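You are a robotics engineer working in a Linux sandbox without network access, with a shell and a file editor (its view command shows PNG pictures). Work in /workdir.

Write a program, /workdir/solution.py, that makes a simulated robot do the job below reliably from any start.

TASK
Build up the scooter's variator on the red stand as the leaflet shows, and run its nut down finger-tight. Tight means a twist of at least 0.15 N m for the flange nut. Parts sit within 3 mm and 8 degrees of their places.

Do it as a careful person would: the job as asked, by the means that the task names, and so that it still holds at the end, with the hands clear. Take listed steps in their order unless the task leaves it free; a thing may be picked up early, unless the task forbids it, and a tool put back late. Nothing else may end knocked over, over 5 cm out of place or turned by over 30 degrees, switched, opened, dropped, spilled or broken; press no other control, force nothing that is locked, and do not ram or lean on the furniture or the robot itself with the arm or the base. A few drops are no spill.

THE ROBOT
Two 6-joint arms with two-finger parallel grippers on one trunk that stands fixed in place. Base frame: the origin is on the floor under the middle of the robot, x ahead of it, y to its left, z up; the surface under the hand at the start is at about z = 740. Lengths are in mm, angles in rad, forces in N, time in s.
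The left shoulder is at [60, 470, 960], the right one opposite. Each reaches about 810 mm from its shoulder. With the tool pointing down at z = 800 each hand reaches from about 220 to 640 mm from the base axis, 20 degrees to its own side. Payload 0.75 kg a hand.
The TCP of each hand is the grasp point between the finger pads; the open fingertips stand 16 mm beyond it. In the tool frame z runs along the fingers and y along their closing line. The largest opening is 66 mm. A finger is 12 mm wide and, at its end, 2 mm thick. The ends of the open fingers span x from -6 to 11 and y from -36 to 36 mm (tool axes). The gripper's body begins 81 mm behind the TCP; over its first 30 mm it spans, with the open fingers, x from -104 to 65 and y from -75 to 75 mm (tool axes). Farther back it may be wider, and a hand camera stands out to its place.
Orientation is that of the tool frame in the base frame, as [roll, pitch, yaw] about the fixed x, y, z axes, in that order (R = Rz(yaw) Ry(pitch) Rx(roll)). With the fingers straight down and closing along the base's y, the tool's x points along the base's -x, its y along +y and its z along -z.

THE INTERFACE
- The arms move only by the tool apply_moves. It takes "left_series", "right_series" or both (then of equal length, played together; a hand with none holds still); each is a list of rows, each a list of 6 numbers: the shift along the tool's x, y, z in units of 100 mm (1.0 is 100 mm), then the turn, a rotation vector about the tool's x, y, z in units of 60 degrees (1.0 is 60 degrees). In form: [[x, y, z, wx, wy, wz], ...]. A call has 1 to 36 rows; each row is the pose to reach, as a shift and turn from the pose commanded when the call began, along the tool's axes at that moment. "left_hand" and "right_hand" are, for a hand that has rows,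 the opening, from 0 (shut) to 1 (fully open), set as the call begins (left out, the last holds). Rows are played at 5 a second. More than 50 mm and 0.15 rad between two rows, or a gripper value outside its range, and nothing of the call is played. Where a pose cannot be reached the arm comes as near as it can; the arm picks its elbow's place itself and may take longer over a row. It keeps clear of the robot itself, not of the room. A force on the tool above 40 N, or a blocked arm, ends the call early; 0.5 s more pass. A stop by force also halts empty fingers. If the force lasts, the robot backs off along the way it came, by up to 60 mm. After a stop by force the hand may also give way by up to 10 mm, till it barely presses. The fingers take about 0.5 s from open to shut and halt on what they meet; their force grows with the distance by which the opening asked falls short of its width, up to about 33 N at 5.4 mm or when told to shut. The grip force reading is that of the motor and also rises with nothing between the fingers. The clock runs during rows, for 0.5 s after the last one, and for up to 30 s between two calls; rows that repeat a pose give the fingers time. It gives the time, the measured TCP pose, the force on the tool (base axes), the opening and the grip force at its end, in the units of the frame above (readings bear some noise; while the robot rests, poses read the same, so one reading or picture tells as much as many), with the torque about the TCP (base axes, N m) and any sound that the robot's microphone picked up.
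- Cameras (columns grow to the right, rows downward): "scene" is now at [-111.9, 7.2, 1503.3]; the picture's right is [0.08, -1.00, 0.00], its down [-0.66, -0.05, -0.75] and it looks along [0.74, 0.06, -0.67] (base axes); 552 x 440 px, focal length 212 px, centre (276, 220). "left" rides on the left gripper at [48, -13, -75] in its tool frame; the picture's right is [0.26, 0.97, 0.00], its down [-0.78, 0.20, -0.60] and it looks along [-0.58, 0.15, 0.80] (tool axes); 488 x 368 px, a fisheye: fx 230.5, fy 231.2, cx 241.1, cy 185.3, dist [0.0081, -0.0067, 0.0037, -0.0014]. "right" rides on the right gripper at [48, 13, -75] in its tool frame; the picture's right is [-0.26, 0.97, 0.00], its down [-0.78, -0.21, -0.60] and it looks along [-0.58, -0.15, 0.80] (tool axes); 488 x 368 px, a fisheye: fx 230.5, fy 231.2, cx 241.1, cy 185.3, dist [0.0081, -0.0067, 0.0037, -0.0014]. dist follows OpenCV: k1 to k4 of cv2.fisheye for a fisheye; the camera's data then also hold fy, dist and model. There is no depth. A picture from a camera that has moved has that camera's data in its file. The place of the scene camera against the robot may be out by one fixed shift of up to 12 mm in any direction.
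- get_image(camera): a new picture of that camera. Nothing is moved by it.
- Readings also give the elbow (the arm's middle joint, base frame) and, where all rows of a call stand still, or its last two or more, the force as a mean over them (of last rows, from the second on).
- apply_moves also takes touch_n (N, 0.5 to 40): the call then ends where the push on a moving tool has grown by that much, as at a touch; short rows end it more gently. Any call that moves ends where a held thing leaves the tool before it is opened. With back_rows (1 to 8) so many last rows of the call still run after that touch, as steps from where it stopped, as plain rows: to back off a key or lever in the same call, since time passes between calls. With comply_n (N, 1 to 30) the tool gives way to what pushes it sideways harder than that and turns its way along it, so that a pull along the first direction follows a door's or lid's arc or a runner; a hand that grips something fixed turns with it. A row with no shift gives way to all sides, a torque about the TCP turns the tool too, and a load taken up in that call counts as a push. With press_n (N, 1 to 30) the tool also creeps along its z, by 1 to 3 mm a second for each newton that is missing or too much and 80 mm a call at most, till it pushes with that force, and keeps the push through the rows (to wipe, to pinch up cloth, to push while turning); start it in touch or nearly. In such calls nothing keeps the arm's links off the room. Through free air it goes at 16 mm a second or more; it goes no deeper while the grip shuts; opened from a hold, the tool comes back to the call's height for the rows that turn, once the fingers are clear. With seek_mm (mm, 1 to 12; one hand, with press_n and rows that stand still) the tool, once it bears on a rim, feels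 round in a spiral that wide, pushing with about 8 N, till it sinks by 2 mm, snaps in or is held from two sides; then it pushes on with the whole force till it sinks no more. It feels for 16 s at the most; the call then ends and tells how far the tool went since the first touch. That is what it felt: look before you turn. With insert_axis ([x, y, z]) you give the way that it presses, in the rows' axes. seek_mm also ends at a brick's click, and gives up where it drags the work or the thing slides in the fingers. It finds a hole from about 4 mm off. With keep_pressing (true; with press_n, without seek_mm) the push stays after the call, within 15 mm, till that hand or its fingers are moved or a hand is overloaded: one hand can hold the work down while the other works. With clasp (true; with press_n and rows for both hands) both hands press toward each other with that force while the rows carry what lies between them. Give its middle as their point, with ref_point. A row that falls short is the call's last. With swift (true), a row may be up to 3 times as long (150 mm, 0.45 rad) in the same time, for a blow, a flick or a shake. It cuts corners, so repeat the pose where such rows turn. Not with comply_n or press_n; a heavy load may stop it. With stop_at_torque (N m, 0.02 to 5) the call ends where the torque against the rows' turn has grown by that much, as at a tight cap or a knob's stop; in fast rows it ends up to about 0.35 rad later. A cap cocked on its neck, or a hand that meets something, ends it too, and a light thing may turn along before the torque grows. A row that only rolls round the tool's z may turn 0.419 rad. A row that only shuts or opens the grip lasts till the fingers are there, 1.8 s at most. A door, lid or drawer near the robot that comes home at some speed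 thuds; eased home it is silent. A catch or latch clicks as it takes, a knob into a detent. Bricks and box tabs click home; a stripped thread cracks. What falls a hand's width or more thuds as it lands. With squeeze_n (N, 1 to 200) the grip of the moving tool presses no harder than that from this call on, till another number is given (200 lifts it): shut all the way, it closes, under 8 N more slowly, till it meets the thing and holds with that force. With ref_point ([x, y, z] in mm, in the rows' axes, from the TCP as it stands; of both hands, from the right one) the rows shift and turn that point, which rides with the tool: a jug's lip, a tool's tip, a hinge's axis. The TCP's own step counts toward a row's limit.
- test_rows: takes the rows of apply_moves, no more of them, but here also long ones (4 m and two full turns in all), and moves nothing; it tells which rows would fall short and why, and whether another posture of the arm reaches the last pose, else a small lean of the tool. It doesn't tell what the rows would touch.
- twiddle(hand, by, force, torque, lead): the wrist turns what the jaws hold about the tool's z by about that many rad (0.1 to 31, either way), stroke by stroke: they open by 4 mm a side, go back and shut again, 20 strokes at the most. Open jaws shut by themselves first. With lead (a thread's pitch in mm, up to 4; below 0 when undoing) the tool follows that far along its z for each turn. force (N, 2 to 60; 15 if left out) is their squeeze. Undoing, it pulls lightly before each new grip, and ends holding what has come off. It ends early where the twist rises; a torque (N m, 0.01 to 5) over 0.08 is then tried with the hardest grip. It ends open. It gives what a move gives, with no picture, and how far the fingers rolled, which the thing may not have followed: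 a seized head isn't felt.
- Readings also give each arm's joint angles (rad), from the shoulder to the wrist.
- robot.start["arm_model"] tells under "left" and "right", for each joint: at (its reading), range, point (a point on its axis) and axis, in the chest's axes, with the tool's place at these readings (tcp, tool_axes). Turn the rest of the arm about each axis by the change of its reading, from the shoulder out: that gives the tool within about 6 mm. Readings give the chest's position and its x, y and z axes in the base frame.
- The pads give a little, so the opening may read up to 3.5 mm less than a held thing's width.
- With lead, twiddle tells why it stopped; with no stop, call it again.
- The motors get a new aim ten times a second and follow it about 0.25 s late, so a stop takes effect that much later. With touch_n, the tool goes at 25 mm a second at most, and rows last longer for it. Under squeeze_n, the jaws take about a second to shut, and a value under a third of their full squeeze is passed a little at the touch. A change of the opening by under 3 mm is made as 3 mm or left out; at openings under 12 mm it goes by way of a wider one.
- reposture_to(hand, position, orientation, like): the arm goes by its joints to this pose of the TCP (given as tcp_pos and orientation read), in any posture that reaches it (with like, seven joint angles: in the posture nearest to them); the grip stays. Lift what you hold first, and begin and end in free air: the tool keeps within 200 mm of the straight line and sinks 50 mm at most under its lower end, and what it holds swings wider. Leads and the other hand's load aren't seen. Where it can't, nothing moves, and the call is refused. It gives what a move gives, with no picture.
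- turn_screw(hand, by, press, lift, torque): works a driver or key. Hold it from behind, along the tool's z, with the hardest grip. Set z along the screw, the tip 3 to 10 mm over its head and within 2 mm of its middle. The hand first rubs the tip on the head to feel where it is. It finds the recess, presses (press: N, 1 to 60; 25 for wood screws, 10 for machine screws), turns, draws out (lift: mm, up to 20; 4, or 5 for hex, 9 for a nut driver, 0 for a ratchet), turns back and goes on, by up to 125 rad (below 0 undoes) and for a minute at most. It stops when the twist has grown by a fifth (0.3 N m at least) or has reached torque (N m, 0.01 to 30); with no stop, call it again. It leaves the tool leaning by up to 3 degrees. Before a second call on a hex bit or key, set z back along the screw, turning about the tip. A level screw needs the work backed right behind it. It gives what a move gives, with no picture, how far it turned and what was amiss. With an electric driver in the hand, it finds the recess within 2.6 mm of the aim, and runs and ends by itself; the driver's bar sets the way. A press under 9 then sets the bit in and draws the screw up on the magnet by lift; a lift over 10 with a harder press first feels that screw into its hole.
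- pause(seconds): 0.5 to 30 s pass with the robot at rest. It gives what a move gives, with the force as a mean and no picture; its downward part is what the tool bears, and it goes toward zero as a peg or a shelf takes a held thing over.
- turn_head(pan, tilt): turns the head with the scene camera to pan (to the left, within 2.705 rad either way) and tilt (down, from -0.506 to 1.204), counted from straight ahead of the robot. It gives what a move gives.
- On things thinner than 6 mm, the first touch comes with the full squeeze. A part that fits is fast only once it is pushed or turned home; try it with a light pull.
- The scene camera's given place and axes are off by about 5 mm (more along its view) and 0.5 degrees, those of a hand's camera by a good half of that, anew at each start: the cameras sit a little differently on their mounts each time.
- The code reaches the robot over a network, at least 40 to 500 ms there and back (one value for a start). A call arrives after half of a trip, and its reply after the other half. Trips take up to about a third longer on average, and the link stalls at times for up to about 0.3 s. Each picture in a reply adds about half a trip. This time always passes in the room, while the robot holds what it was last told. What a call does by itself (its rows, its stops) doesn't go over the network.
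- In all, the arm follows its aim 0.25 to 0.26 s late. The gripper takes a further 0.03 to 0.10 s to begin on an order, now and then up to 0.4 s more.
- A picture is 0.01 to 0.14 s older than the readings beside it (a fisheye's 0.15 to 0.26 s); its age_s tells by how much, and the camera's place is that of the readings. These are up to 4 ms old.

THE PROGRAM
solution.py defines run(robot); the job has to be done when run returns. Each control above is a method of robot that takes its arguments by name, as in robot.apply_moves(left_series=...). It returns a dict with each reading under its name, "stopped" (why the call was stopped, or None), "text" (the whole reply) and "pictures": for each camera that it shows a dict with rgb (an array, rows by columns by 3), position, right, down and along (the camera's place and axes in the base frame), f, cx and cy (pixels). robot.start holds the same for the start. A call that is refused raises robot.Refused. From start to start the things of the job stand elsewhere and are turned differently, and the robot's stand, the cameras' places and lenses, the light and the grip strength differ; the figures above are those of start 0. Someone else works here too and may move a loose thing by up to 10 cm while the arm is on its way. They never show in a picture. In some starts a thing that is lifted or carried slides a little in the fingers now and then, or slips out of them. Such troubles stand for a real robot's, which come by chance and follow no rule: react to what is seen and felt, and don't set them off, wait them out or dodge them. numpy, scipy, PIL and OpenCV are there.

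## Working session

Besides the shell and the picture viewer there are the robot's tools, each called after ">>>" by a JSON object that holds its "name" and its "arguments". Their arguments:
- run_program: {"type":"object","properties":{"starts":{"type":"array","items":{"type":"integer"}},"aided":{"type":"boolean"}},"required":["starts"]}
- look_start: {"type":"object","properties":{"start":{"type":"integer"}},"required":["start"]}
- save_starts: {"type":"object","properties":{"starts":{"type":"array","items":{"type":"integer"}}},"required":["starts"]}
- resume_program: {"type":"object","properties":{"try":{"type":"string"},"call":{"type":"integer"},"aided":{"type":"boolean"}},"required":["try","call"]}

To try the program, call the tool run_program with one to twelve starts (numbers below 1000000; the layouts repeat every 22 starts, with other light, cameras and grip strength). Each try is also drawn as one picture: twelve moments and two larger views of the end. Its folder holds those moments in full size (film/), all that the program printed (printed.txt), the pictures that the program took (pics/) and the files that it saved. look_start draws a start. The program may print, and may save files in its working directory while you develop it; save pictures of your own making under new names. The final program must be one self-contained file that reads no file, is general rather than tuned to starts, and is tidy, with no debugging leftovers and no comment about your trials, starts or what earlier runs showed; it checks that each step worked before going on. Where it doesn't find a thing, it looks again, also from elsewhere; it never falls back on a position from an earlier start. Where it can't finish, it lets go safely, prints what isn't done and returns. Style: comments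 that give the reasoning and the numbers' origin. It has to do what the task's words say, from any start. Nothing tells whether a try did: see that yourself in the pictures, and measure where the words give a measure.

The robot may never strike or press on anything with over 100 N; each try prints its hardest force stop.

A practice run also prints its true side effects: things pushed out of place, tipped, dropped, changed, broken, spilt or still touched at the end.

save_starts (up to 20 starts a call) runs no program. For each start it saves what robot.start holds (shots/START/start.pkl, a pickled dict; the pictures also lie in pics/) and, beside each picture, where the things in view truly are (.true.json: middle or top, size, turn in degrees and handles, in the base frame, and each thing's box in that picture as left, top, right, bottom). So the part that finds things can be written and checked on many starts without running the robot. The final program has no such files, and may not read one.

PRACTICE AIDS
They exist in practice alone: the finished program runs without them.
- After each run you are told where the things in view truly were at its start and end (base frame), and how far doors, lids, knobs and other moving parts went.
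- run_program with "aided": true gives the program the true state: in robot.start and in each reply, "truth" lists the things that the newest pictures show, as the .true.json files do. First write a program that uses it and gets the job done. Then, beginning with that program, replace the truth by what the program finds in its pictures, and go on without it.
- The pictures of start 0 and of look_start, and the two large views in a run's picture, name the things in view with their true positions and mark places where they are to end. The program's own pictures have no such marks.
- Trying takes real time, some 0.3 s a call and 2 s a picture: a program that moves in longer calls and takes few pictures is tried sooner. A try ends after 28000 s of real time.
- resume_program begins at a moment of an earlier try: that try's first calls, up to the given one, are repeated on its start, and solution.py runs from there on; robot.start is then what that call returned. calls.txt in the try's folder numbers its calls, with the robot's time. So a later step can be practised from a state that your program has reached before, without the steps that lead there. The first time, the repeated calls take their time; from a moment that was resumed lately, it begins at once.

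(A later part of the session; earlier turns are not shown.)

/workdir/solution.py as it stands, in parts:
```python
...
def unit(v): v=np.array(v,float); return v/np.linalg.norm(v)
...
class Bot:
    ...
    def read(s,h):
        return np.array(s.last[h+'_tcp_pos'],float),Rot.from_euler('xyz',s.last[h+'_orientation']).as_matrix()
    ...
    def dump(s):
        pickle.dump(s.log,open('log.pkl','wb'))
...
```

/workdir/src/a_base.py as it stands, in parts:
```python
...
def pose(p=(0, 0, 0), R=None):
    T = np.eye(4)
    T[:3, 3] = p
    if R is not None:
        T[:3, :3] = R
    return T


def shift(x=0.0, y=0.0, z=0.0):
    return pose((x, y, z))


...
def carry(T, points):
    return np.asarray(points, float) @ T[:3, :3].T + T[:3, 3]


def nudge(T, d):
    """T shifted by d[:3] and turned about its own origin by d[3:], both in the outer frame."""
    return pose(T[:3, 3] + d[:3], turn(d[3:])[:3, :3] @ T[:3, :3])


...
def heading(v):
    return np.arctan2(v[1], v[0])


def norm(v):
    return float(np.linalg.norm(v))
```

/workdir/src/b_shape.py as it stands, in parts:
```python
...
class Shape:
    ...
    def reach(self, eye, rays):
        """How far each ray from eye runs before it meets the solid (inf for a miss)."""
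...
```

View /tmp/m.png

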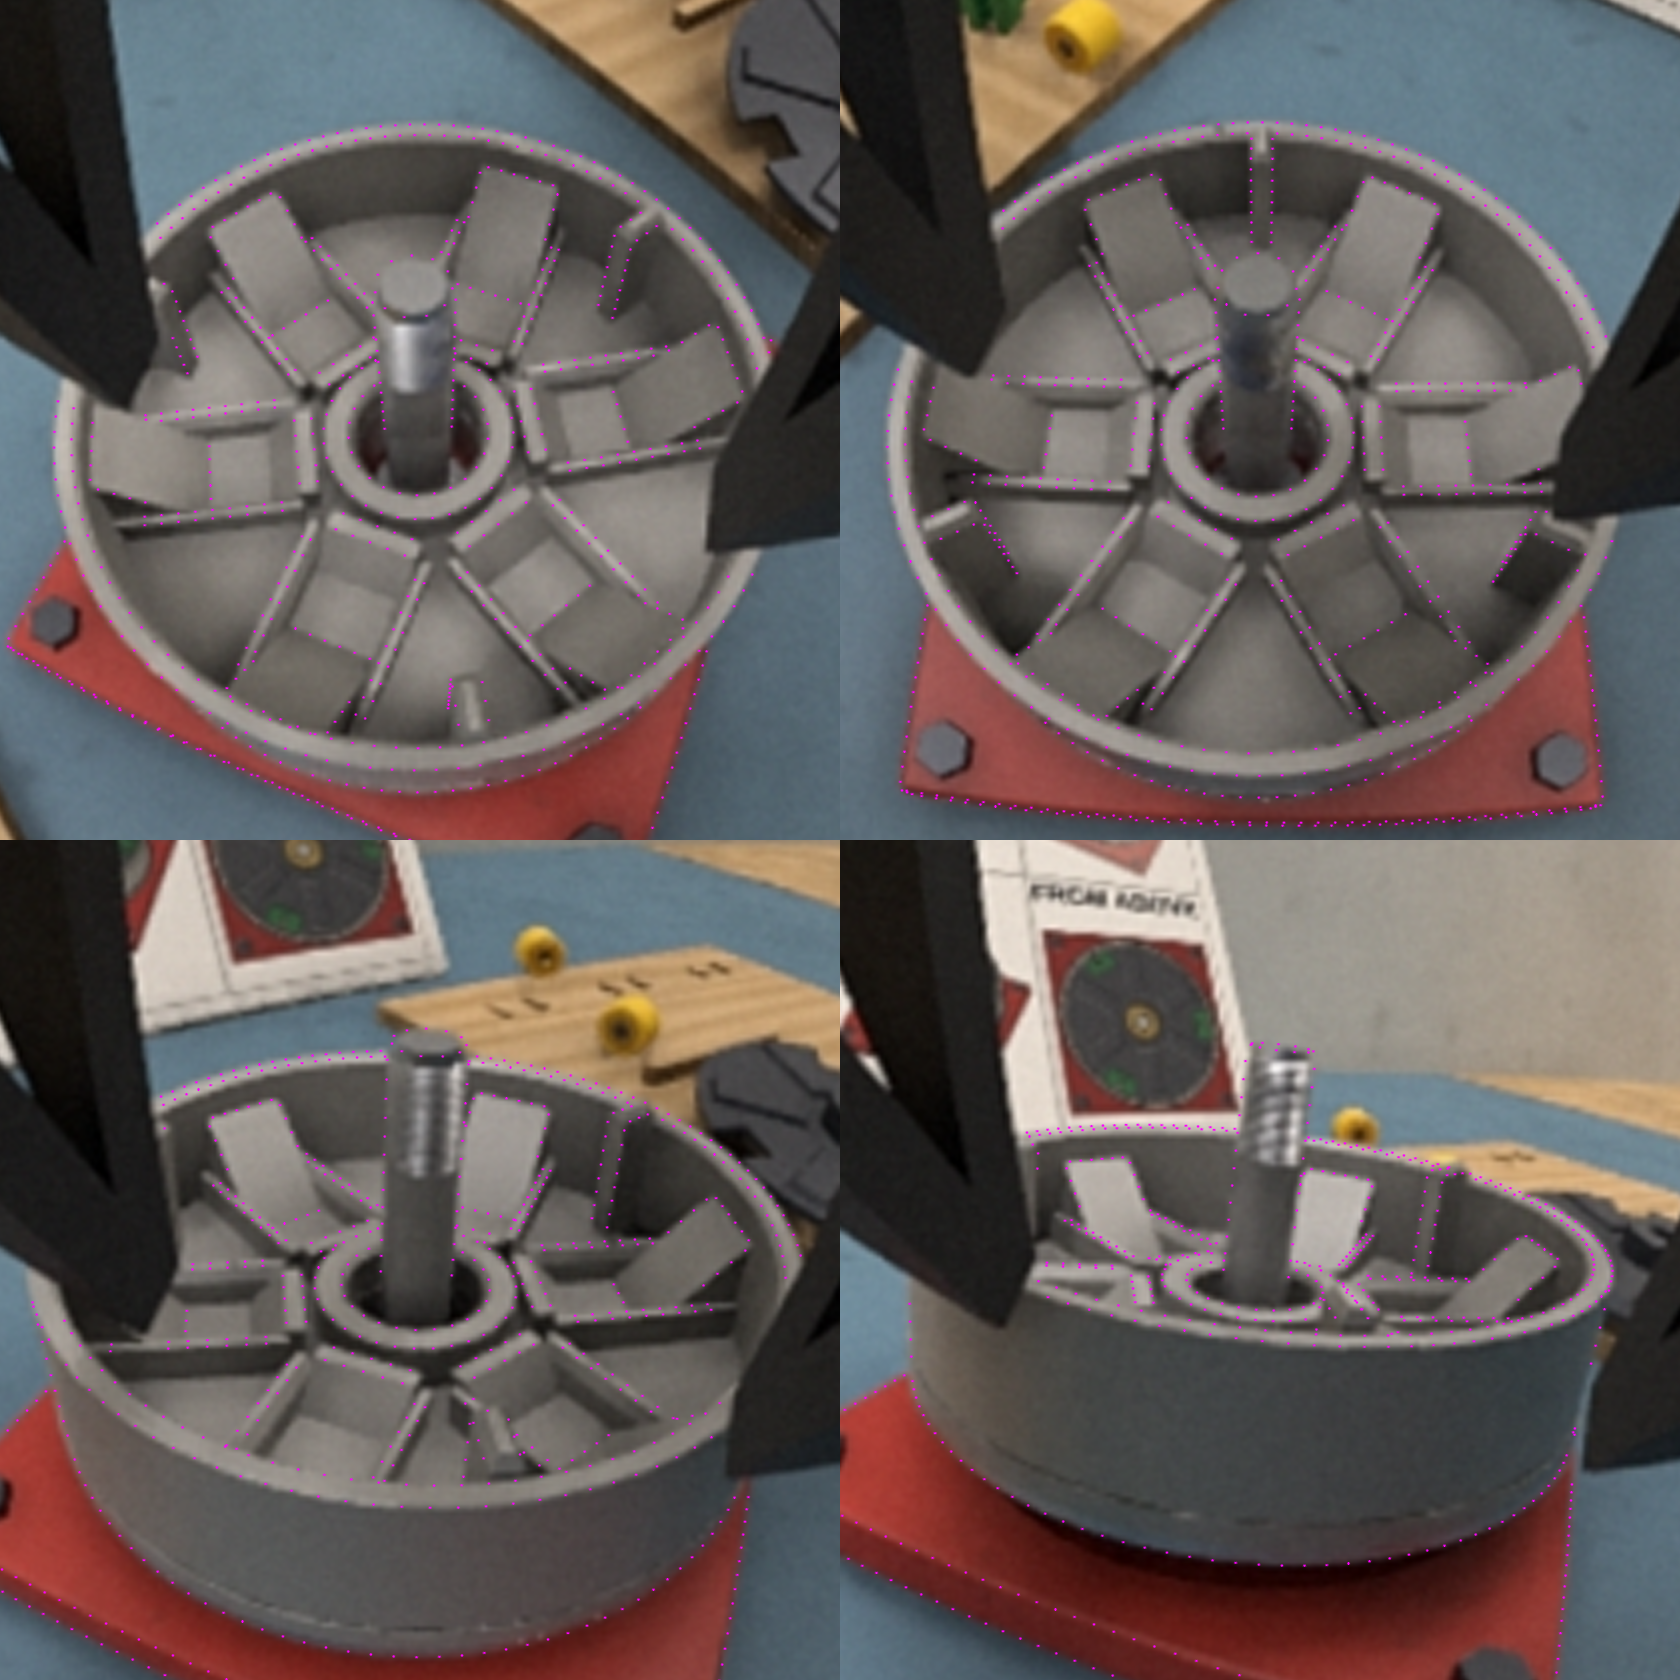

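```bash
cd /workdir; sed -n '/^def run/,$p' runs/006_start44/solution.py; head -c 5000 runs/006_start44/printed.txt; echo ......; sed -n '/^def run/,$p' runs/007_start44/solution.py; head -c 5000 runs/007_start44/printed.txt
```

```text
def run(robot):
    b=Bot(robot)
    b.go('right',[350,-200,950],DOWN)
    b.go('left',[380,80,900],DOWN)
    R=Rz(np.pi/2)@Ry(-1.2)@DOWN
    b.go('right',[370,-120,880],Rz(0.9)@Ry(-0.6)@DOWN)
    b.go('right',[368,-30,900],R,hold=2)
    for w in (1,0.6,0.3,0):
        b.go('left',[380,80,900],DOWN,hand=w,hold=4); b.shot('right'); b.shot('left')
    for w in (0,0.3,1):
        b.go('left',[380,80,900],Rz(-np.pi/2)@DOWN,hand=w,hold=4); b.shot('right')
    b.go('right',[350,-200,950],DOWN)
    for w in (0.6,0.3,0.15,0,1):
        b.go('right',[350,-200,950],DOWN,hand=w,hold=4); b.shot('right')
    # small-step behaviour
    rec=[]
    rng=np.random.default_rng(0)
    for base,R in(([430,120,860],DOWN),([560,60,860],Rz(-0.7)@Ry(-0.6)@DOWN),([330,300,860],DOWN)):
        b.go('left',base,R,hold=1)
        p=np.array(base,float)
        for i in range(30):
            sc=[1,3,8][i%3]
            p=base+(p-base)*0.8+rng.normal(size=3)*sc
            R2=Rot.from_rotvec(rng.normal(size=3)*0.003*sc).as_matrix()@R
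            if b.go('left',p,R2,hold=i%2*3,quiet=True): rec.append((b.cmd['left'],{k:v for k,v in b.last.items() if k!='pictures'}))
    pickle.dump(rec,open('rec.pkl','wb'))
    b.dump()
right cmd [ 350. -200.  950.] err [-0.2  2.7 -2.9] rot [-0.49  0.74 -0.03] F [8.4, 7.3, 1.9] w 66.0 t 1.6 None
left cmd [380.  80. 900.] err [-2.1  3.   2.2] rot [ 0.21  0.11 -0.09] F [-8.2, 11.2, -1.4] w 66.0 t 3.1 None
right cmd [ 370. -120.  880.] err [0.7 3.1 9.1] rot [ 0.7  -0.22 -0.01] F [0.4, 2.0, 5.3] w 66.0 t 5.3 None
right cmd [368. -30. 900.] err [-3.4 -0.1  3.7] rot [ 0.06  0.03 -0.04] F [-9.1, -5.8, 4.0] w 66.0 t 7.8 None
left cmd [380.  80. 900.] err [-0.7  0.8  1.8] rot [ 0.03 -0.23 -0.21] F [-5.2, 6.9, 0.5] w 66.0 t 9.3 None
left cmd [380.  80. 900.] err [ 0.5 -0.3  1.6] rot [-0.21 -0.23 -0.09] F [1.2, -3.8, 3.1] w 40.0 t 11.3 None
left cmd [380.  80. 900.] err [0.1 0.2 1.4] rot [-0.02 -0.11 -0.09] F [-6.3, 7.1, -1.3] w 19.9 t 13.3 None
left cmd [380.  80. 900.] err [ 0.4 -0.5  1.2] rot [-0.21 -0.17 -0.09] F [-3.2, 3.5, -0.1] w 0.0 t 15.1 None
left cmd [380.  80. 900.] err [0.  0.1 1.2] rot [ 0.11 -0.02  0.18] F [-3.0, 3.7, 0.0] w 0.0 t 19.1 None
left cmd [380.  80. 900.] err [ 0.4 -0.4  1. ] rot [-0.11 -0.21  0.18] F [2.2, -2.0, 2.3] w 19.9 t 21.0 None
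left cmd [380.  80. 900.] err [ 0.3 -0.3  1.6] rot [ 0.   -0.09  0.18] F [1.7, -1.4, 1.8] w 65.5 t 23.0 None
right cmd [ 350. -200.  950.] err [-2.6  0.7  2.6] rot [ 0.72 -0.23  0.49] F [-9.1, -7.8, -2.6] w 66.0 t 26.5 None
right cmd [ 350. -200.  950.] err [-2.2  0.6  2.9] rot [ 0.61 -0.17  0.21] F [-7.5, -5.5, -2.0] w 40.0 t 28.3 None
right cmd [ 350. -200.  950.] err [-1.6  0.8  3.2] rot [ 0.66 -0.17  0.21] F [-7.0, -6.6, -2.5] w 19.9 t 30.1 None
right cmd [ 350. -200.  950.] err [-1.4  0.9  3.3] rot [ 0.66 -0.29  0.21] F [-4.2, -4.4, 0.5] w 10.0 t 31.8 None
right cmd [ 350. -200.  950.] err [-1.2  0.9  3.3] rot [ 0.61 -0.29  0.21] F [-3.3, -2.1, 0.5] w 0.0 t 33.7 None
right cmd [ 350. -200.  950.] err [-0.9  0.4  3.2] rot [ 0.66 -0.17  0.09] F [-3.5, -3.4, -0.5] w 66.0 t 36.1 None
left cmd [430. 120. 860.] err [-0.4 -2.4  6.2] rot [-0.61 -0.17 -0.49] F [-0.1, -0.9, 3.3] w 65.5 t 39.4 None
left cmd [560.  60. 860.] err [-3.5  1.2  1.5] rot [0.39 0.35 0.07] F [-12.3, 9.3, 0.8] w 65.5 t 73.8 None
left cmd [330. 300. 860.] err [ 1.4 -2.7 -4.1] rot [-0.09  0.29 -0.32] F [8.0, -6.1, -4.4] w 65.5 t 108.7 None
......
def run(robot):
    b=Bot(robot)
    b.go('right',[330,-330,1000],DOWN)
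    R=Rz(-0.8)@DOWN
    b.go('left',[459,47,870],R,hand=0.6,hold=2)
    b.go('left',[459,47,818],R,hold=2,step=15); b.shot('left')
    b.go('left',[459,47,818],R,hand=0,hold=5); b.shot('left')
    print(b.last['text'])
    for z in (828,838,848,858,868):
        b.go('left',[459,47,z],R,hold=3); tr(b)
    b.go('left',[459,47,835],R,hold=3,step=8); tr(b)
    for x in (449,439,419,399,379):
        b.go('left',[x,47,835],R,hold=3,step=8); tr(b)
    b.go('left',[379,47,820],R,hold=3,step=8); tr(b)
    b.go('left',[379,47,820],Rz(0.7)@R,hold=3,step=8); tr(b)
    b.go('left',[379,47,820],Rz(0.7)@R,hand=1,hold=3,step=8)
    b.go('left',[379,47,920],R,hold=3)
    b.dump()
right cmd [ 330. -330. 1000.] err [ 0.5  3.  -3.5] rot [-0.09  1.03  0.09] F [10.3, 5.2, 3.0] w 66.0 t 2.0 None
left cmd [459.  47. 870.] err [-2.2 -0.5  1.7] rot [-0.15 -0.01  0.02] F [-16.6, 17.9, -2.6] w 40.0 t 4.2 None
left cmd [459.  47. 818.] err [-0.3 -2.9  4.6] rot [-0.35 -0.21  0.08] F [4.0, -4.9, 2.8] w 40.0 t 5.9 None
left cmd [459.  47. 818.] err [ 0.4 -2.1  4.7] rot [-0.43 -0.13  0.14] F [-6.3, 6.8, 1.9] w 11.2 t 8.0 None
t: 8.0
left_tcp_pos: [459.4, 44.9, 822.7]
left_orientation: [-3.138, 0.007, 2.344]
left_wrist_force: [-6.3, 6.8, 1.9]
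left_mean force: [-5.29, 5.22, 2.45]
left_torque: [-0.26, -0.04, 0.01]
left_width: 11.2
left_gripper_force: 32.9
left_joint angles: [0.815, 1.009, 0.0, 0.719, 0.003, 1.407, 0.016]
left_elbow: [256.2, 261.9, 1069.0]
right_tcp_pos: [330.0, -328.6, 995.4]
right_orientation: [-3.142, -0.016, -3.14]
right_wrist_force: [6.4, 3.6, 0.8]
right_mean force: [7.02, 4.34, 1.3]
right_torque: [-0.17, 0.17, -0.01]
right_width: 66.0
right_gripper_force: 0.0
right_joint angles: [0.478, -0.143, 0.0, 1.95, 0.007, 1.349, 0.473]
right_elbow: [74.0, -462.9, 1265.2]
left joints allow a turn about the tool's z of: [2.967, -2.967]
chest position: [-0.1, -0.0, 960.0]
chest axes: [[1.0, 0.0, 0.0], [0.0, 1.0, 0.0], [0.0, 0.0, 1.0]]
head pan, tilt: [-0.159, 0.819]
left cmd [459.  47. 828.] err [ 0.1 -1.7 -5.1] rot [-0.14  0.31  0.25] F [-13.0, 13.9, -8.2] w 11.2 t 9.5 None
[([459.0, 48.0, 781.0], 33.0, 0)]
left cmd [459.  47. 838.] err [ -2.7   2.4 -15. ] rot [0.84 1.27 0.31] F [-16.5, 16.4, -12.7] w 11.2 t 10.9 None
[([456.0, 52.0, 782.0], 34.0, 0)]
left cmd [459.  47. 848.] err [ -5.    4.4 -23.7] rot [1.74 2.23 0.32] F [-19.8, 21.5, -17.3] w 11.2 t 12.4 None
[([454.0, 54.0, 783.0], 35.0, 1)]
left cmd [459.  47. 858.] err [ -6.7   6.4 -31.2] rot [2.36 2.75 0.26] F [-19.3, 20.0, -20.1] w 11.1 t 13.9 None
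[([453.0, 56.0, 783.0], 28.0, 1)]
left cmd [459.  47. 868.] err [ -6.2   5.7 -31.3] rot [2.45 2.83 0.15] F [-21.7, 21.4, -21.8] w 10.9 t 15.4 None
[([453.0, 56.0, 792.0], 26.0, 2)]
left cmd [459.  47. 835.] err [-1.4  4.  -8.6] rot [1.29 1.55 0.03] F [12.0, -9.7, 5.6] w 11.2 t 17.6 None
[([457.0, 54.0, 781.0], 26.0, 0)]
left cmd [449.  47. 835.] err [ 8.   4.3 -8.4] rot [0.19 0.22 0.25] F [23.0, -18.9, 1.0] w 11.2 t 19.4 None
[([457.0, 54.0, 781.0], 26.0, 0)]
left cmd [439.  47. 835.] err [14.5  7.1 -8.3] rot [ 0.14 -0.55  1.06] F [27.7, -19.2, -1.7] w 11.4 t 21.0 None
[([454.0, 56.0, 781.0], 27.0, 0)]
left cmd [419.  47. 835.] err [20.6 13.  -8.4] rot [ 0.63 -0.79  1.86] F [27.7, -15.5, -1.9] w 11.5 t 22.9 None
[([441.0, 62.0, 782.0], 32.0, 0)]
left cmd [399.  47. 835.] err [22.4 15.9 -8.3] rot [ 1.08 -0.75  1.97] F [24.6, -10.7, -1.7] w 11.5 t 24.8 None
[([423.0, 64.0, 782.0], 39.0, 0)]
left cmd [379.  47. 835.] err [24.3 15.9 -8.6] rot [ 1.24 -0.83  1.85] F [25.4, -9.0, -2.6] w 11.7 t 26.7 None
[([406.0, 64.0, 782.0], 45.0, 0)]
left cmd [379.  47. 820.] err [24.4 15.8  6.2] rot [ 0.79 -1.36  1.63] F [17.1, 0.8, 11.1] w 11.7 t 28.4 None
[([406.0, 64.0, 781.0], 45.0, 0)]
left cmd [379.  47. 820.] err [24.6 15.6  4.8] rot [ 0.52 -1.71  1.64] F [12.5, 4.7, 5.4] w 11.4 t 30.6 None
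[([406.0, 64.0, 781.0], 45.0, 0)]
left cmd [379.  47. 820.] err [ 1.5 -0.3  3.8] rot [ 0.02 -0.17 -0.03] F [-5.8, 7.1, 0.9] w 66.0 t 32.3 None
left cmd [379.  47. 920.] err [ -1.3   2.7 -18.6] rot [1.66 1.17 0.02] F [-1.4, 2.5, -5.8] w 66.0 t 34.5 None
```

```bash
cd /workdir; cat > src/e_arm.py <<'EOF'


# ---------------------------------------------------------------- arms

SHOULDER = {"left": np.array([60, 470, 960.0]), "right": np.array([60, -470, 960.0])}
# Link lengths and the upper arm's built-in bend, worked out from robot.start["arm_model"].
UPPER, FORE, WRIST, BEND = 305.9, 300.0, 199.7, 0.1974
# Joint ranges of that model, less a margin; the elbow also stays clear of full stretch.
LOWEST = np.array([-2.9, -1.7, 0.42, -2.9, 0.12, -2.93])
HIGHEST = np.array([2.9, 1.2, 2.9, 2.9, 2.12, 2.93])
DOWN = ry(PI)  # fingers straight down, closing along the base's y


def forward(hand, q):
    upper = pose(SHOULDER[hand]) @ rz(q[0])
    elbow = carry(upper @ ry(q[1] + BEND), UPPER * UP)
    fore = pose(elbow) @ rz(q[0]) @ ry(q[1] + q[2]) @ shift(z=FORE)
    return fore @ rz(q[3]) @ ry(q[4]) @ rz(q[5]) @ shift(z=WRIST)


def backward(hand, T):
    """The six joint angles for a tool pose, elbow up; None where it is out of reach."""
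    w = T[:3, 3] - WRIST * T[:3, 2] - SHOULDER[hand]
    d = norm(w)
    if not 100 < d < UPPER + FORE:
        return None
    swing, slope = heading(w), np.arctan2(norm(w[:2]), w[2])
    lift = slope - np.arccos((UPPER ** 2 + d * d - FORE ** 2) / (2 * UPPER * d)) - BEND
    fold = slope + np.arccos((FORE ** 2 + d * d - UPPER ** 2) / (2 * FORE * d)) - lift
    M = (rz(swing) @ ry(lift + fold))[:3, :3].T @ T[:3, :3]
    return np.array([swing, lift, fold, heading(M[:, 2]), np.arccos(np.clip(M[2, 2], -1, 1)),
                     np.arctan2(M[2, 1], -M[2, 0])])


def reachable(hand, T, margin=0.0):
    q = backward(hand, T)
    return q is not None and bool(np.all(q > LOWEST + margin) and np.all(q < HIGHEST - margin))
EOF
cat > build.py <<'EOF'
import sys,glob
parts=[open(f).read() for f in sorted(glob.glob('/workdir/src/*.py'))]
for f in sys.argv[1:]: parts.append('\n\n'+open(f).read())
open('/workdir/solution.py','w').write(''.join(parts))
EOF
mkdir -p exp; cat > exp/e1.py <<'EOF'
import pickle
class Arm0:
    def __init__(s,robot,hand,log):
        s.robot,s.hand,s.log=robot,hand,log; s.take(robot.start); s.cmd=s.q.copy()
        s.lag=np.array([[-3,-7,-10,-7,-7,-5],[3,35,10,7,7,5]])*1e-3
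    def take(s,r):
        s.r=r; s.T=pose(r[s.hand+'_tcp_pos'],Rotation.from_euler('xyz',r[s.hand+'_orientation']).as_matrix()); s.q=backward(s.hand,s.T)
    def go(s,T,hold=1,tag='',comp=True,**k):
        goal=backward(s.hand,T); q0=s.q.copy(); c0=s.cmd.copy()
        d=goal-q0; way=(d<0).astype(int)
        cmd=np.where(np.abs(d)>0.0007,goal-s.lag[way,range(6)],s.cmd) if comp else goal
        A,B=forward(s.hand,s.cmd),forward(s.hand,cmd); g=gap(B,A)
        n=int(max(1,np.ceil(norm(g[:3])/35),np.ceil(norm(g[3:])/0.11)))
        Ps=[forward(s.hand,s.cmd+(cmd-s.cmd)*(i+1)/n) for i in range(n)]
        rows=[list(map(float,gap(inv(A)@P,np.eye(4))/[100,100,100,PI/3,PI/3,PI/3])) for P in Ps]
        rows+=[rows[-1]]*hold
        s.take(s.robot.apply_moves(**{s.hand+'_series':rows},**k)); s.cmd=cmd
        m=np.abs(d)>0.0007
        if comp: s.lag[way[m],np.arange(6)[m]]+=0.7*((s.q-cmd)[m]-s.lag[way[m],np.arange(6)[m]])
        s.log.append(dict(kind='move',tag=tag,hand=s.hand,goal=goal,q0=q0,c0=c0,cmd=cmd,q=s.q.copy(),hold=hold,n=n,err=gap(s.T,T),r={k:v for k,v in s.r.items() if k not in('pictures','truth')}))
    def shot(s,tag=''):
        r=s.robot.get_image(camera=s.hand); s.log.append(dict(kind='pic',tag=tag,hand=s.hand,pic=r['pictures'][s.hand],T=s.T,q=s.q,cmd=s.cmd,truth=r.get('truth')))
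def run(robot):
    log=[]; rng=np.random.default_rng(1)
    A={h:Arm0(robot,h,log) for h in HANDS}
    st=[t for t in robot.start['truth'] if t['name'].startswith('variator')][0]; c=np.array(st['centre'])
    print(st)
    sg={'left':1,'right':-1}
    for h in HANDS: A[h].go(pose((330,330*sg[h],1000))@DOWN,comp=False)
    for h in HANDS:
        a=A[h]; k=0
        while k<18:
            p=np.array([rng.uniform(300,650),sg[h]*rng.uniform(-50,380),rng.uniform(870,980)])
            az=heading(p-SHOULDER[h])
            T=pose(p)@rz(az+rng.uniform(-1,1))@ry(-rng.uniform(0,0.7)*(k%2))@DOWN@rz(rng.uniform(-2.2,2.2))
            if not reachable(h,T,0.08): continue
            cam=carry(T,(48,-13*sg[h],-75)); v=T[:3,:3].T@unit(c-cam)
            if v@unit([-0.15,0.04*sg[h],1])<np.cos(0.3) and not (v@unit([-0.6,0.15*sg[h],0.8])>np.cos(0.25)): continue
            k+=1
            a.go(T,tag='big'); a.go(T,tag='fix',hold=2); a.shot('wide')
        T0=pose((c[0]-60,c[1]+sg[h]*70,865))@rz(-0.8*sg[h]+PI)@DOWN@rz(0.3*sg[h])
        if not reachable(h,T0,0.05): T0=pose((c[0]-10,c[1]+sg[h]*10,865))@rz(-0.8*sg[h])@DOWN
        if not reachable(h,T0,0.0): T0=pose((c[0]-50,c[1]+sg[h]*50,865))@rz(-0.8*sg[h])@ry(-0.3)@DOWN
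        a.go(shift(z=30)@T0,tag='big'); a.go(T0,tag='big')
        for i in range(24):
            T=nudge(T0,np.r_[rng.normal(size=3)*[1,2,5][i%3],rng.normal(size=3)*0.008])
            a.go(T,tag='small',hold=i%2*2); a.go(T,tag='fix',hold=i%2*2)
            if i<12: a.shot('small')
        a.go(shift(z=60)@T0,tag='big')
        a.go(pose((330,330*sg[h],1000))@DOWN,tag='big')
    pickle.dump(log,open('log.pkl','wb'))
EOF
python3 build.py exp/e1.py; python3 -c "import solution"
```

```text
(no output)
```

>>> {"name": "run_program", "arguments": {"starts": [66,24], "aided": true}}

```text
start 66: the program crashed; ended at 94 s after 57 calls; force stops 0; side effects: none; picture: runs/009_start66/film.png
truly, at the start (base frame, mm): variator pulley middle [459.0, 47.0, 781.0], turned 33.0 degrees; steel boss middle [611.0, 372.0, 768.0], turned 84.0 degrees; ramp plate middle [465.0, -132.0, 761.0], turned 72.0 degrees; roller weight middle [667.0, 304.0, 750.0], turned -38.0 degrees; roller weight middle [647.0, -162.0, 759.0], turned -118.0 degrees; roller weight middle [572.0, 357.0, 759.0], turned 140.0 degrees; roller weight middle [485.0, -241.0, 759.0], turned 159.0 degrees; roller weight middle [547.0, 168.0, 759.0], turned -88.0 degrees; roller weight middle [563.0, -128.0, 759.0], turned 19.0 degrees; slide piece middle [439.0, 194.0, 758.0], turned 127.0 degrees; slide piece middle [546.0, 206.0, 758.0], turned -161.0 degrees; slide piece middle [481.0, 294.0, 758.0], turned 1.0 degrees; flange nut middle [412.0, -284.0, 746.0], turned 170.0 degrees; parts board middle [540.0, 265.0, 748.0], turned -90.0 degrees; parts board middle [540.0, -185.0, 748.0], turned -90.0 degrees; duster middle [509.0, 507.0, 759.0], its own corners [[434.0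, 565.0, 769.0], [487.0, 512.0, 741.0], [467.0, 449.0, 741.0], [581.0, 580.0, 741.0]], 28% lying open
truly, at the end (base frame, mm): variator pulley middle [459.0, 47.0, 781.0], turned 33.0 degrees; steel boss middle [611.0, 372.0, 768.0], turned 84.0 degrees; ramp plate middle [465.0, -132.0, 761.0], turned 72.0 degrees; roller weight middle [647.0, -162.0, 759.0], turned -118.0 degrees; roller weight middle [485.0, -241.0, 759.0], turned 159.0 degrees; roller weight middle [547.0, 168.0, 759.0], turned -88.0 degrees; roller weight middle [563.0, -128.0, 759.0], turned 19.0 degrees; slide piece middle [439.0, 194.0, 758.0], turned 127.0 degrees; slide piece middle [546.0, 206.0, 758.0], turned -161.0 degrees; slide piece middle [481.0, 294.0, 758.0], turned 1.0 degrees; flange nut middle [412.0, -284.0, 746.0], turned 170.0 degrees; parts board middle [540.0, 265.0, 748.0], turned -90.0 degrees; leaflet middle [778.0, 73.0, 873.0], turned -90.0 degrees; duster middle [509.0, 507.0, 759.0], its own corners [[434.0, 565.0, 769.0], [487.0, 512.0, 741.0], [467.0, 449.0, 741.0], [581.0, 580.0, 741.0]], 28% lying open; parts board middle [540.0, -185.0, 748.0], turned -90.0 degrees
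{'name': 'variator pulley', 'centre': [459.0, 47.0, 781.0], 'size': [130.0, 130.0, 83.0], 'yaw': 33.0, 'tilt': 0, 'foot_top_z': [740.0, 823.0]}
Traceback (most recent call last):
  File "solution.py", line 392, in run
    a.go(shift(z=30)@T0,tag='big'); a.go(T0,tag='big')
    ~~~~^^^^^^^^^^^^^^^^^^^^^^^^^^
  File "solution.py", line 365, in go
    s.take(s.robot.apply_moves(**{s.hand+'_series':rows},**k)); s.cmd=cmd
           ~~~~~~~~~~~~~~~~~~~^^^^^^^^^^^^^^^^^^^^^^^^^^^^^^^
Refused: row 1 steps farther than a row can; nothing moved

start 24: the program crashed; ended at 27 s after 21 calls; force stops 0; side effects: none; picture: runs/009_start24/film.png
truly, at the start (base frame, mm): variator pulley middle [502.0, -59.0, 781.0], turned 19.0 degrees; steel boss middle [554.0, 81.0, 768.0], turned -152.0 degrees; ramp plate middle [548.0, -308.0, 761.0], turned -79.0 degrees; roller weight middle [416.0, 250.0, 747.0], turned 97.0 degrees; roller weight middle [514.0, -217.0, 759.0], turned 171.0 degrees; roller weight middle [496.0, 96.0, 759.0], turned 107.0 degrees; roller weight middle [389.0, -213.0, 747.0], turned 69.0 degrees; roller weight middle [667.0, 148.0, 747.0], turned -90.0 degrees; roller weight middle [667.0, -333.0, 747.0], turned 45.0 degrees; slide piece middle [500.0, 246.0, 758.0], turned -5.0 degrees; slide piece middle [445.0, 150.0, 758.0], turned -57.0 degrees; slide piece middle [563.0, 174.0, 758.0], turned 16.0 degrees; flange nut middle [659.0, -229.0, 752.0], turned 143.0 degrees; parts board middle [540.0, 165.0, 748.0], turned -90.0 degrees; parts board middle [540.0, -285.0, 748.0], turned -90.0 degrees; duster middle [509.0, 407.0, 759.0], its own corners [[434.0, 465.0, 769.0], [487.0, 412.0, 741.0], [467.0, 349.0, 741.0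], [581.0, 480.0, 741.0]], 28% lying open
truly, at the end (base frame, mm): variator pulley middle [502.0, -59.0, 781.0], turned 19.0 degrees; steel boss middle [554.0, 81.0, 768.0], turned -152.0 degrees; ramp plate middle [548.0, -308.0, 761.0], turned -79.0 degrees; roller weight middle [416.0, 250.0, 747.0], turned 97.0 degrees; roller weight middle [514.0, -217.0, 759.0], turned 171.0 degrees; roller weight middle [496.0, 96.0, 759.0], turned 107.0 degrees; roller weight middle [389.0, -213.0, 747.0], turned 69.0 degrees; roller weight middle [667.0, 148.0, 747.0], turned -90.0 degrees; roller weight middle [667.0, -333.0, 747.0], turned 45.0 degrees; slide piece middle [500.0, 246.0, 758.0], turned -5.0 degrees; slide piece middle [445.0, 150.0, 758.0], turned -57.0 degrees; slide piece middle [563.0, 174.0, 758.0], turned 16.0 degrees; flange nut middle [659.0, -229.0, 752.0], turned 143.0 degrees; parts board middle [540.0, 165.0, 748.0], turned -90.0 degrees; parts board middle [540.0, -285.0, 748.0], turned -90.0 degrees; duster middle [509.0, 407.0, 759.0], its own corners [[434.0, 465.0, 769.0], [487.0, 412.0, 741.0], [467.0, 349.0, 741.0], [581.0, 480.0, 741.0]], 28% lying open
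{'name': 'variator pulley', 'centre': [502.0, -59.0, 781.0], 'size': [130.0, 130.0, 83.0], 'yaw': 19.0, 'tilt': 0, 'foot_top_z': [740.0, 823.0]}
Traceback (most recent call last):
  File "solution.py", line 388, in run
    a.go(T,tag='big'); a.go(T,tag='fix',hold=2); a.shot('wide')
    ~~~~^^^^^^^^^^^^^
  File "solution.py", line 365, in go
    s.take(s.robot.apply_moves(**{s.hand+'_series':rows},**k)); s.cmd=cmd
           ~~~~~~~~~~~~~~~~~~~^^^^^^^^^^^^^^^^^^^^^^^^^^^^^^^
Refused: row 1 steps farther than a row can; nothing moved
```

```bash
ls /workdir/runs
```

```text
002_start1
004_start0
005_start44
006_start44
007_start44
008_start44
009_start24
009_start66
```

```bash
cd /workdir; python3 - <<'EOF'
s=open('exp/e1.py').read()
s=s.replace("""        Ps=[forward(s.hand,s.cmd+(cmd-s.cmd)*(i+1)/n) for i in range(n)]
""","""        while True:
            Ps=[forward(s.hand,s.cmd+(cmd-s.cmd)*(i+1)/n) for i in range(n)]
            gs=np.array([gap(b,a) for a,b in zip([A]+Ps,Ps)])
            if np.linalg.norm(gs[:,:3],axis=1).max()<40 and np.linalg.norm(gs[:,3:],axis=1).max()<0.14: break
            n+=1
        while len(Ps)>32:
            s.robot.apply_moves(**{s.hand+'_series':[list(map(float,gap(inv(A)@P,np.eye(4))/[100,100,100,PI/3,PI/3,PI/3])) for P in Ps[:16]]}); A=Ps[15]; Ps=Ps[16:]
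        while max(norm(gap(P,A)[3:]) for P in Ps)>3.0:
            s.robot.apply_moves(**{s.hand+'_series':[list(map(float,gap(inv(A)@P,np.eye(4))/[100,100,100,PI/3,PI/3,PI/3])) for P in Ps[:12]]}); A=Ps[11]; Ps=Ps[12:]
""")
open('exp/e1.py','w').write(s)
EOF
python3 build.py exp/e1.py
```

```text
(no output)
```

>>> {"name": "run_program", "arguments": {"starts": [66,24], "aided": true}}

```text
start 66: the program ran to its end; ended at 319 s after 240 calls; force stops 0; side effects: none; picture: runs/010_start66/film.png
truly, at the start (base frame, mm): variator pulley middle [459.0, 47.0, 781.0], turned 33.0 degrees; steel boss middle [611.0, 372.0, 768.0], turned 84.0 degrees; ramp plate middle [465.0, -132.0, 761.0], turned 72.0 degrees; roller weight middle [667.0, 304.0, 750.0], turned -38.0 degrees; roller weight middle [647.0, -162.0, 759.0], turned -118.0 degrees; roller weight middle [572.0, 357.0, 759.0], turned 140.0 degrees; roller weight middle [485.0, -241.0, 759.0], turned 159.0 degrees; roller weight middle [547.0, 168.0, 759.0], turned -88.0 degrees; roller weight middle [563.0, -128.0, 759.0], turned 19.0 degrees; slide piece middle [439.0, 194.0, 758.0], turned 127.0 degrees; slide piece middle [546.0, 206.0, 758.0], turned -161.0 degrees; slide piece middle [481.0, 294.0, 758.0], turned 1.0 degrees; flange nut middle [412.0, -284.0, 746.0], turned 170.0 degrees; parts board middle [540.0, 265.0, 748.0], turned -90.0 degrees; parts board middle [540.0, -185.0, 748.0], turned -90.0 degrees; duster middle [509.0, 507.0, 759.0], its own corners [[434.0, 565.0, 769.0], [487.0, 512.0, 741.0], [467.0, 449.0, 741.0], [581.0, 580.0, 741.0]], 28% lying open
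truly, at the end (base frame, mm): variator pulley middle [459.0, 47.0, 781.0], turned 33.0 degrees; steel boss middle [611.0, 372.0, 768.0], turned 84.0 degrees; ramp plate middle [465.0, -132.0, 761.0], turned 72.0 degrees; roller weight middle [667.0, 304.0, 750.0], turned -38.0 degrees; roller weight middle [572.0, 357.0, 759.0], turned 140.0 degrees; roller weight middle [485.0, -241.0, 759.0], turned 159.0 degrees; roller weight middle [547.0, 168.0, 759.0], turned -88.0 degrees; slide piece middle [439.0, 194.0, 758.0], turned 127.0 degrees; slide piece middle [546.0, 206.0, 758.0], turned -161.0 degrees; slide piece middle [481.0, 294.0, 758.0], turned 1.0 degrees; flange nut middle [412.0, -284.0, 746.0], turned 170.0 degrees; parts board middle [540.0, 265.0, 748.0], turned -90.0 degrees; duster middle [509.0, 507.0, 759.0], its own corners [[434.0, 565.0, 769.0], [487.0, 512.0, 741.0], [467.0, 449.0, 741.0], [581.0, 580.0, 741.0]], 28% lying open; parts board middle [540.0, -185.0, 748.0], turned -90.0 degrees
{'name': 'variator pulley', 'centre': [459.0, 47.0, 781.0], 'size': [130.0, 130.0, 83.0], 'yaw': 33.0, 'tilt': 0, 'foot_top_z': [740.0, 823.0]}

start 24: the program ran to its end; ended at 291 s after 240 calls; force stops 0; side effects: none; picture: runs/010_start24/film.png
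truly, at the start (base frame, mm): variator pulley middle [502.0, -59.0, 781.0], turned 19.0 degrees; steel boss middle [554.0, 81.0, 768.0], turned -152.0 degrees; ramp plate middle [548.0, -308.0, 761.0], turned -79.0 degrees; roller weight middle [416.0, 250.0, 747.0], turned 97.0 degrees; roller weight middle [514.0, -217.0, 759.0], turned 171.0 degrees; roller weight middle [496.0, 96.0, 759.0], turned 107.0 degrees; roller weight middle [389.0, -213.0, 747.0], turned 69.0 degrees; roller weight middle [667.0, 148.0, 747.0], turned -90.0 degrees; roller weight middle [667.0, -333.0, 747.0], turned 45.0 degrees; slide piece middle [500.0, 246.0, 758.0], turned -5.0 degrees; slide piece middle [445.0, 150.0, 758.0], turned -57.0 degrees; slide piece middle [563.0, 174.0, 758.0], turned 16.0 degrees; flange nut middle [659.0, -229.0, 752.0], turned 143.0 degrees; parts board middle [540.0, 165.0, 748.0], turned -90.0 degrees; parts board middle [540.0, -285.0, 748.0], turned -90.0 degrees; duster middle [509.0, 407.0, 759.0], its own corners [[434.0, 465.0, 769.0], [487.0, 412.0, 741.0], [467.0, 349.0, 741.0], [581.0, 480.0, 741.0]], 28% lying open
truly, at the end (base frame, mm): variator pulley middle [502.0, -59.0, 781.0], turned 19.0 degrees; steel boss middle [554.0, 81.0, 768.0], turned -152.0 degrees; ramp plate middle [548.0, -308.0, 761.0], turned -79.0 degrees; roller weight middle [416.0, 250.0, 747.0], turned 97.0 degrees; roller weight middle [514.0, -217.0, 759.0], turned 171.0 degrees; roller weight middle [496.0, 96.0, 759.0], turned 107.0 degrees; roller weight middle [389.0, -213.0, 747.0], turned 69.0 degrees; roller weight middle [667.0, 148.0, 747.0], turned -90.0 degrees; roller weight middle [667.0, -333.0, 747.0], turned 45.0 degrees; slide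 piece middle [445.0, 150.0, 758.0], turned -57.0 degrees; slide piece middle [563.0, 174.0, 758.0], turned 16.0 degrees; flange nut middle [659.0, -229.0, 752.0], turned 143.0 degrees; duster middle [509.0, 407.0, 759.0], its own corners [[434.0, 465.0, 769.0], [487.0, 412.0, 741.0], [467.0, 349.0, 741.0], [581.0, 480.0, 741.0]], 28% lying open; parts board middle [540.0, -285.0, 748.0], turned -90.0 degrees; parts board middle [540.0, 165.0, 748.0], turned -90.0 degrees
{'name': 'variator pulley', 'centre': [502.0, -59.0, 781.0], 'size': [130.0, 130.0, 83.0], 'yaw': 19.0, 'tilt': 0, 'foot_top_z': [740.0, 823.0]}
```

```bash
ls /workdir/runs
```

```text
002_start1
004_start0
005_start44
006_start44
007_start44
008_start44
009_start24
009_start66
010_start24
010_start66
```

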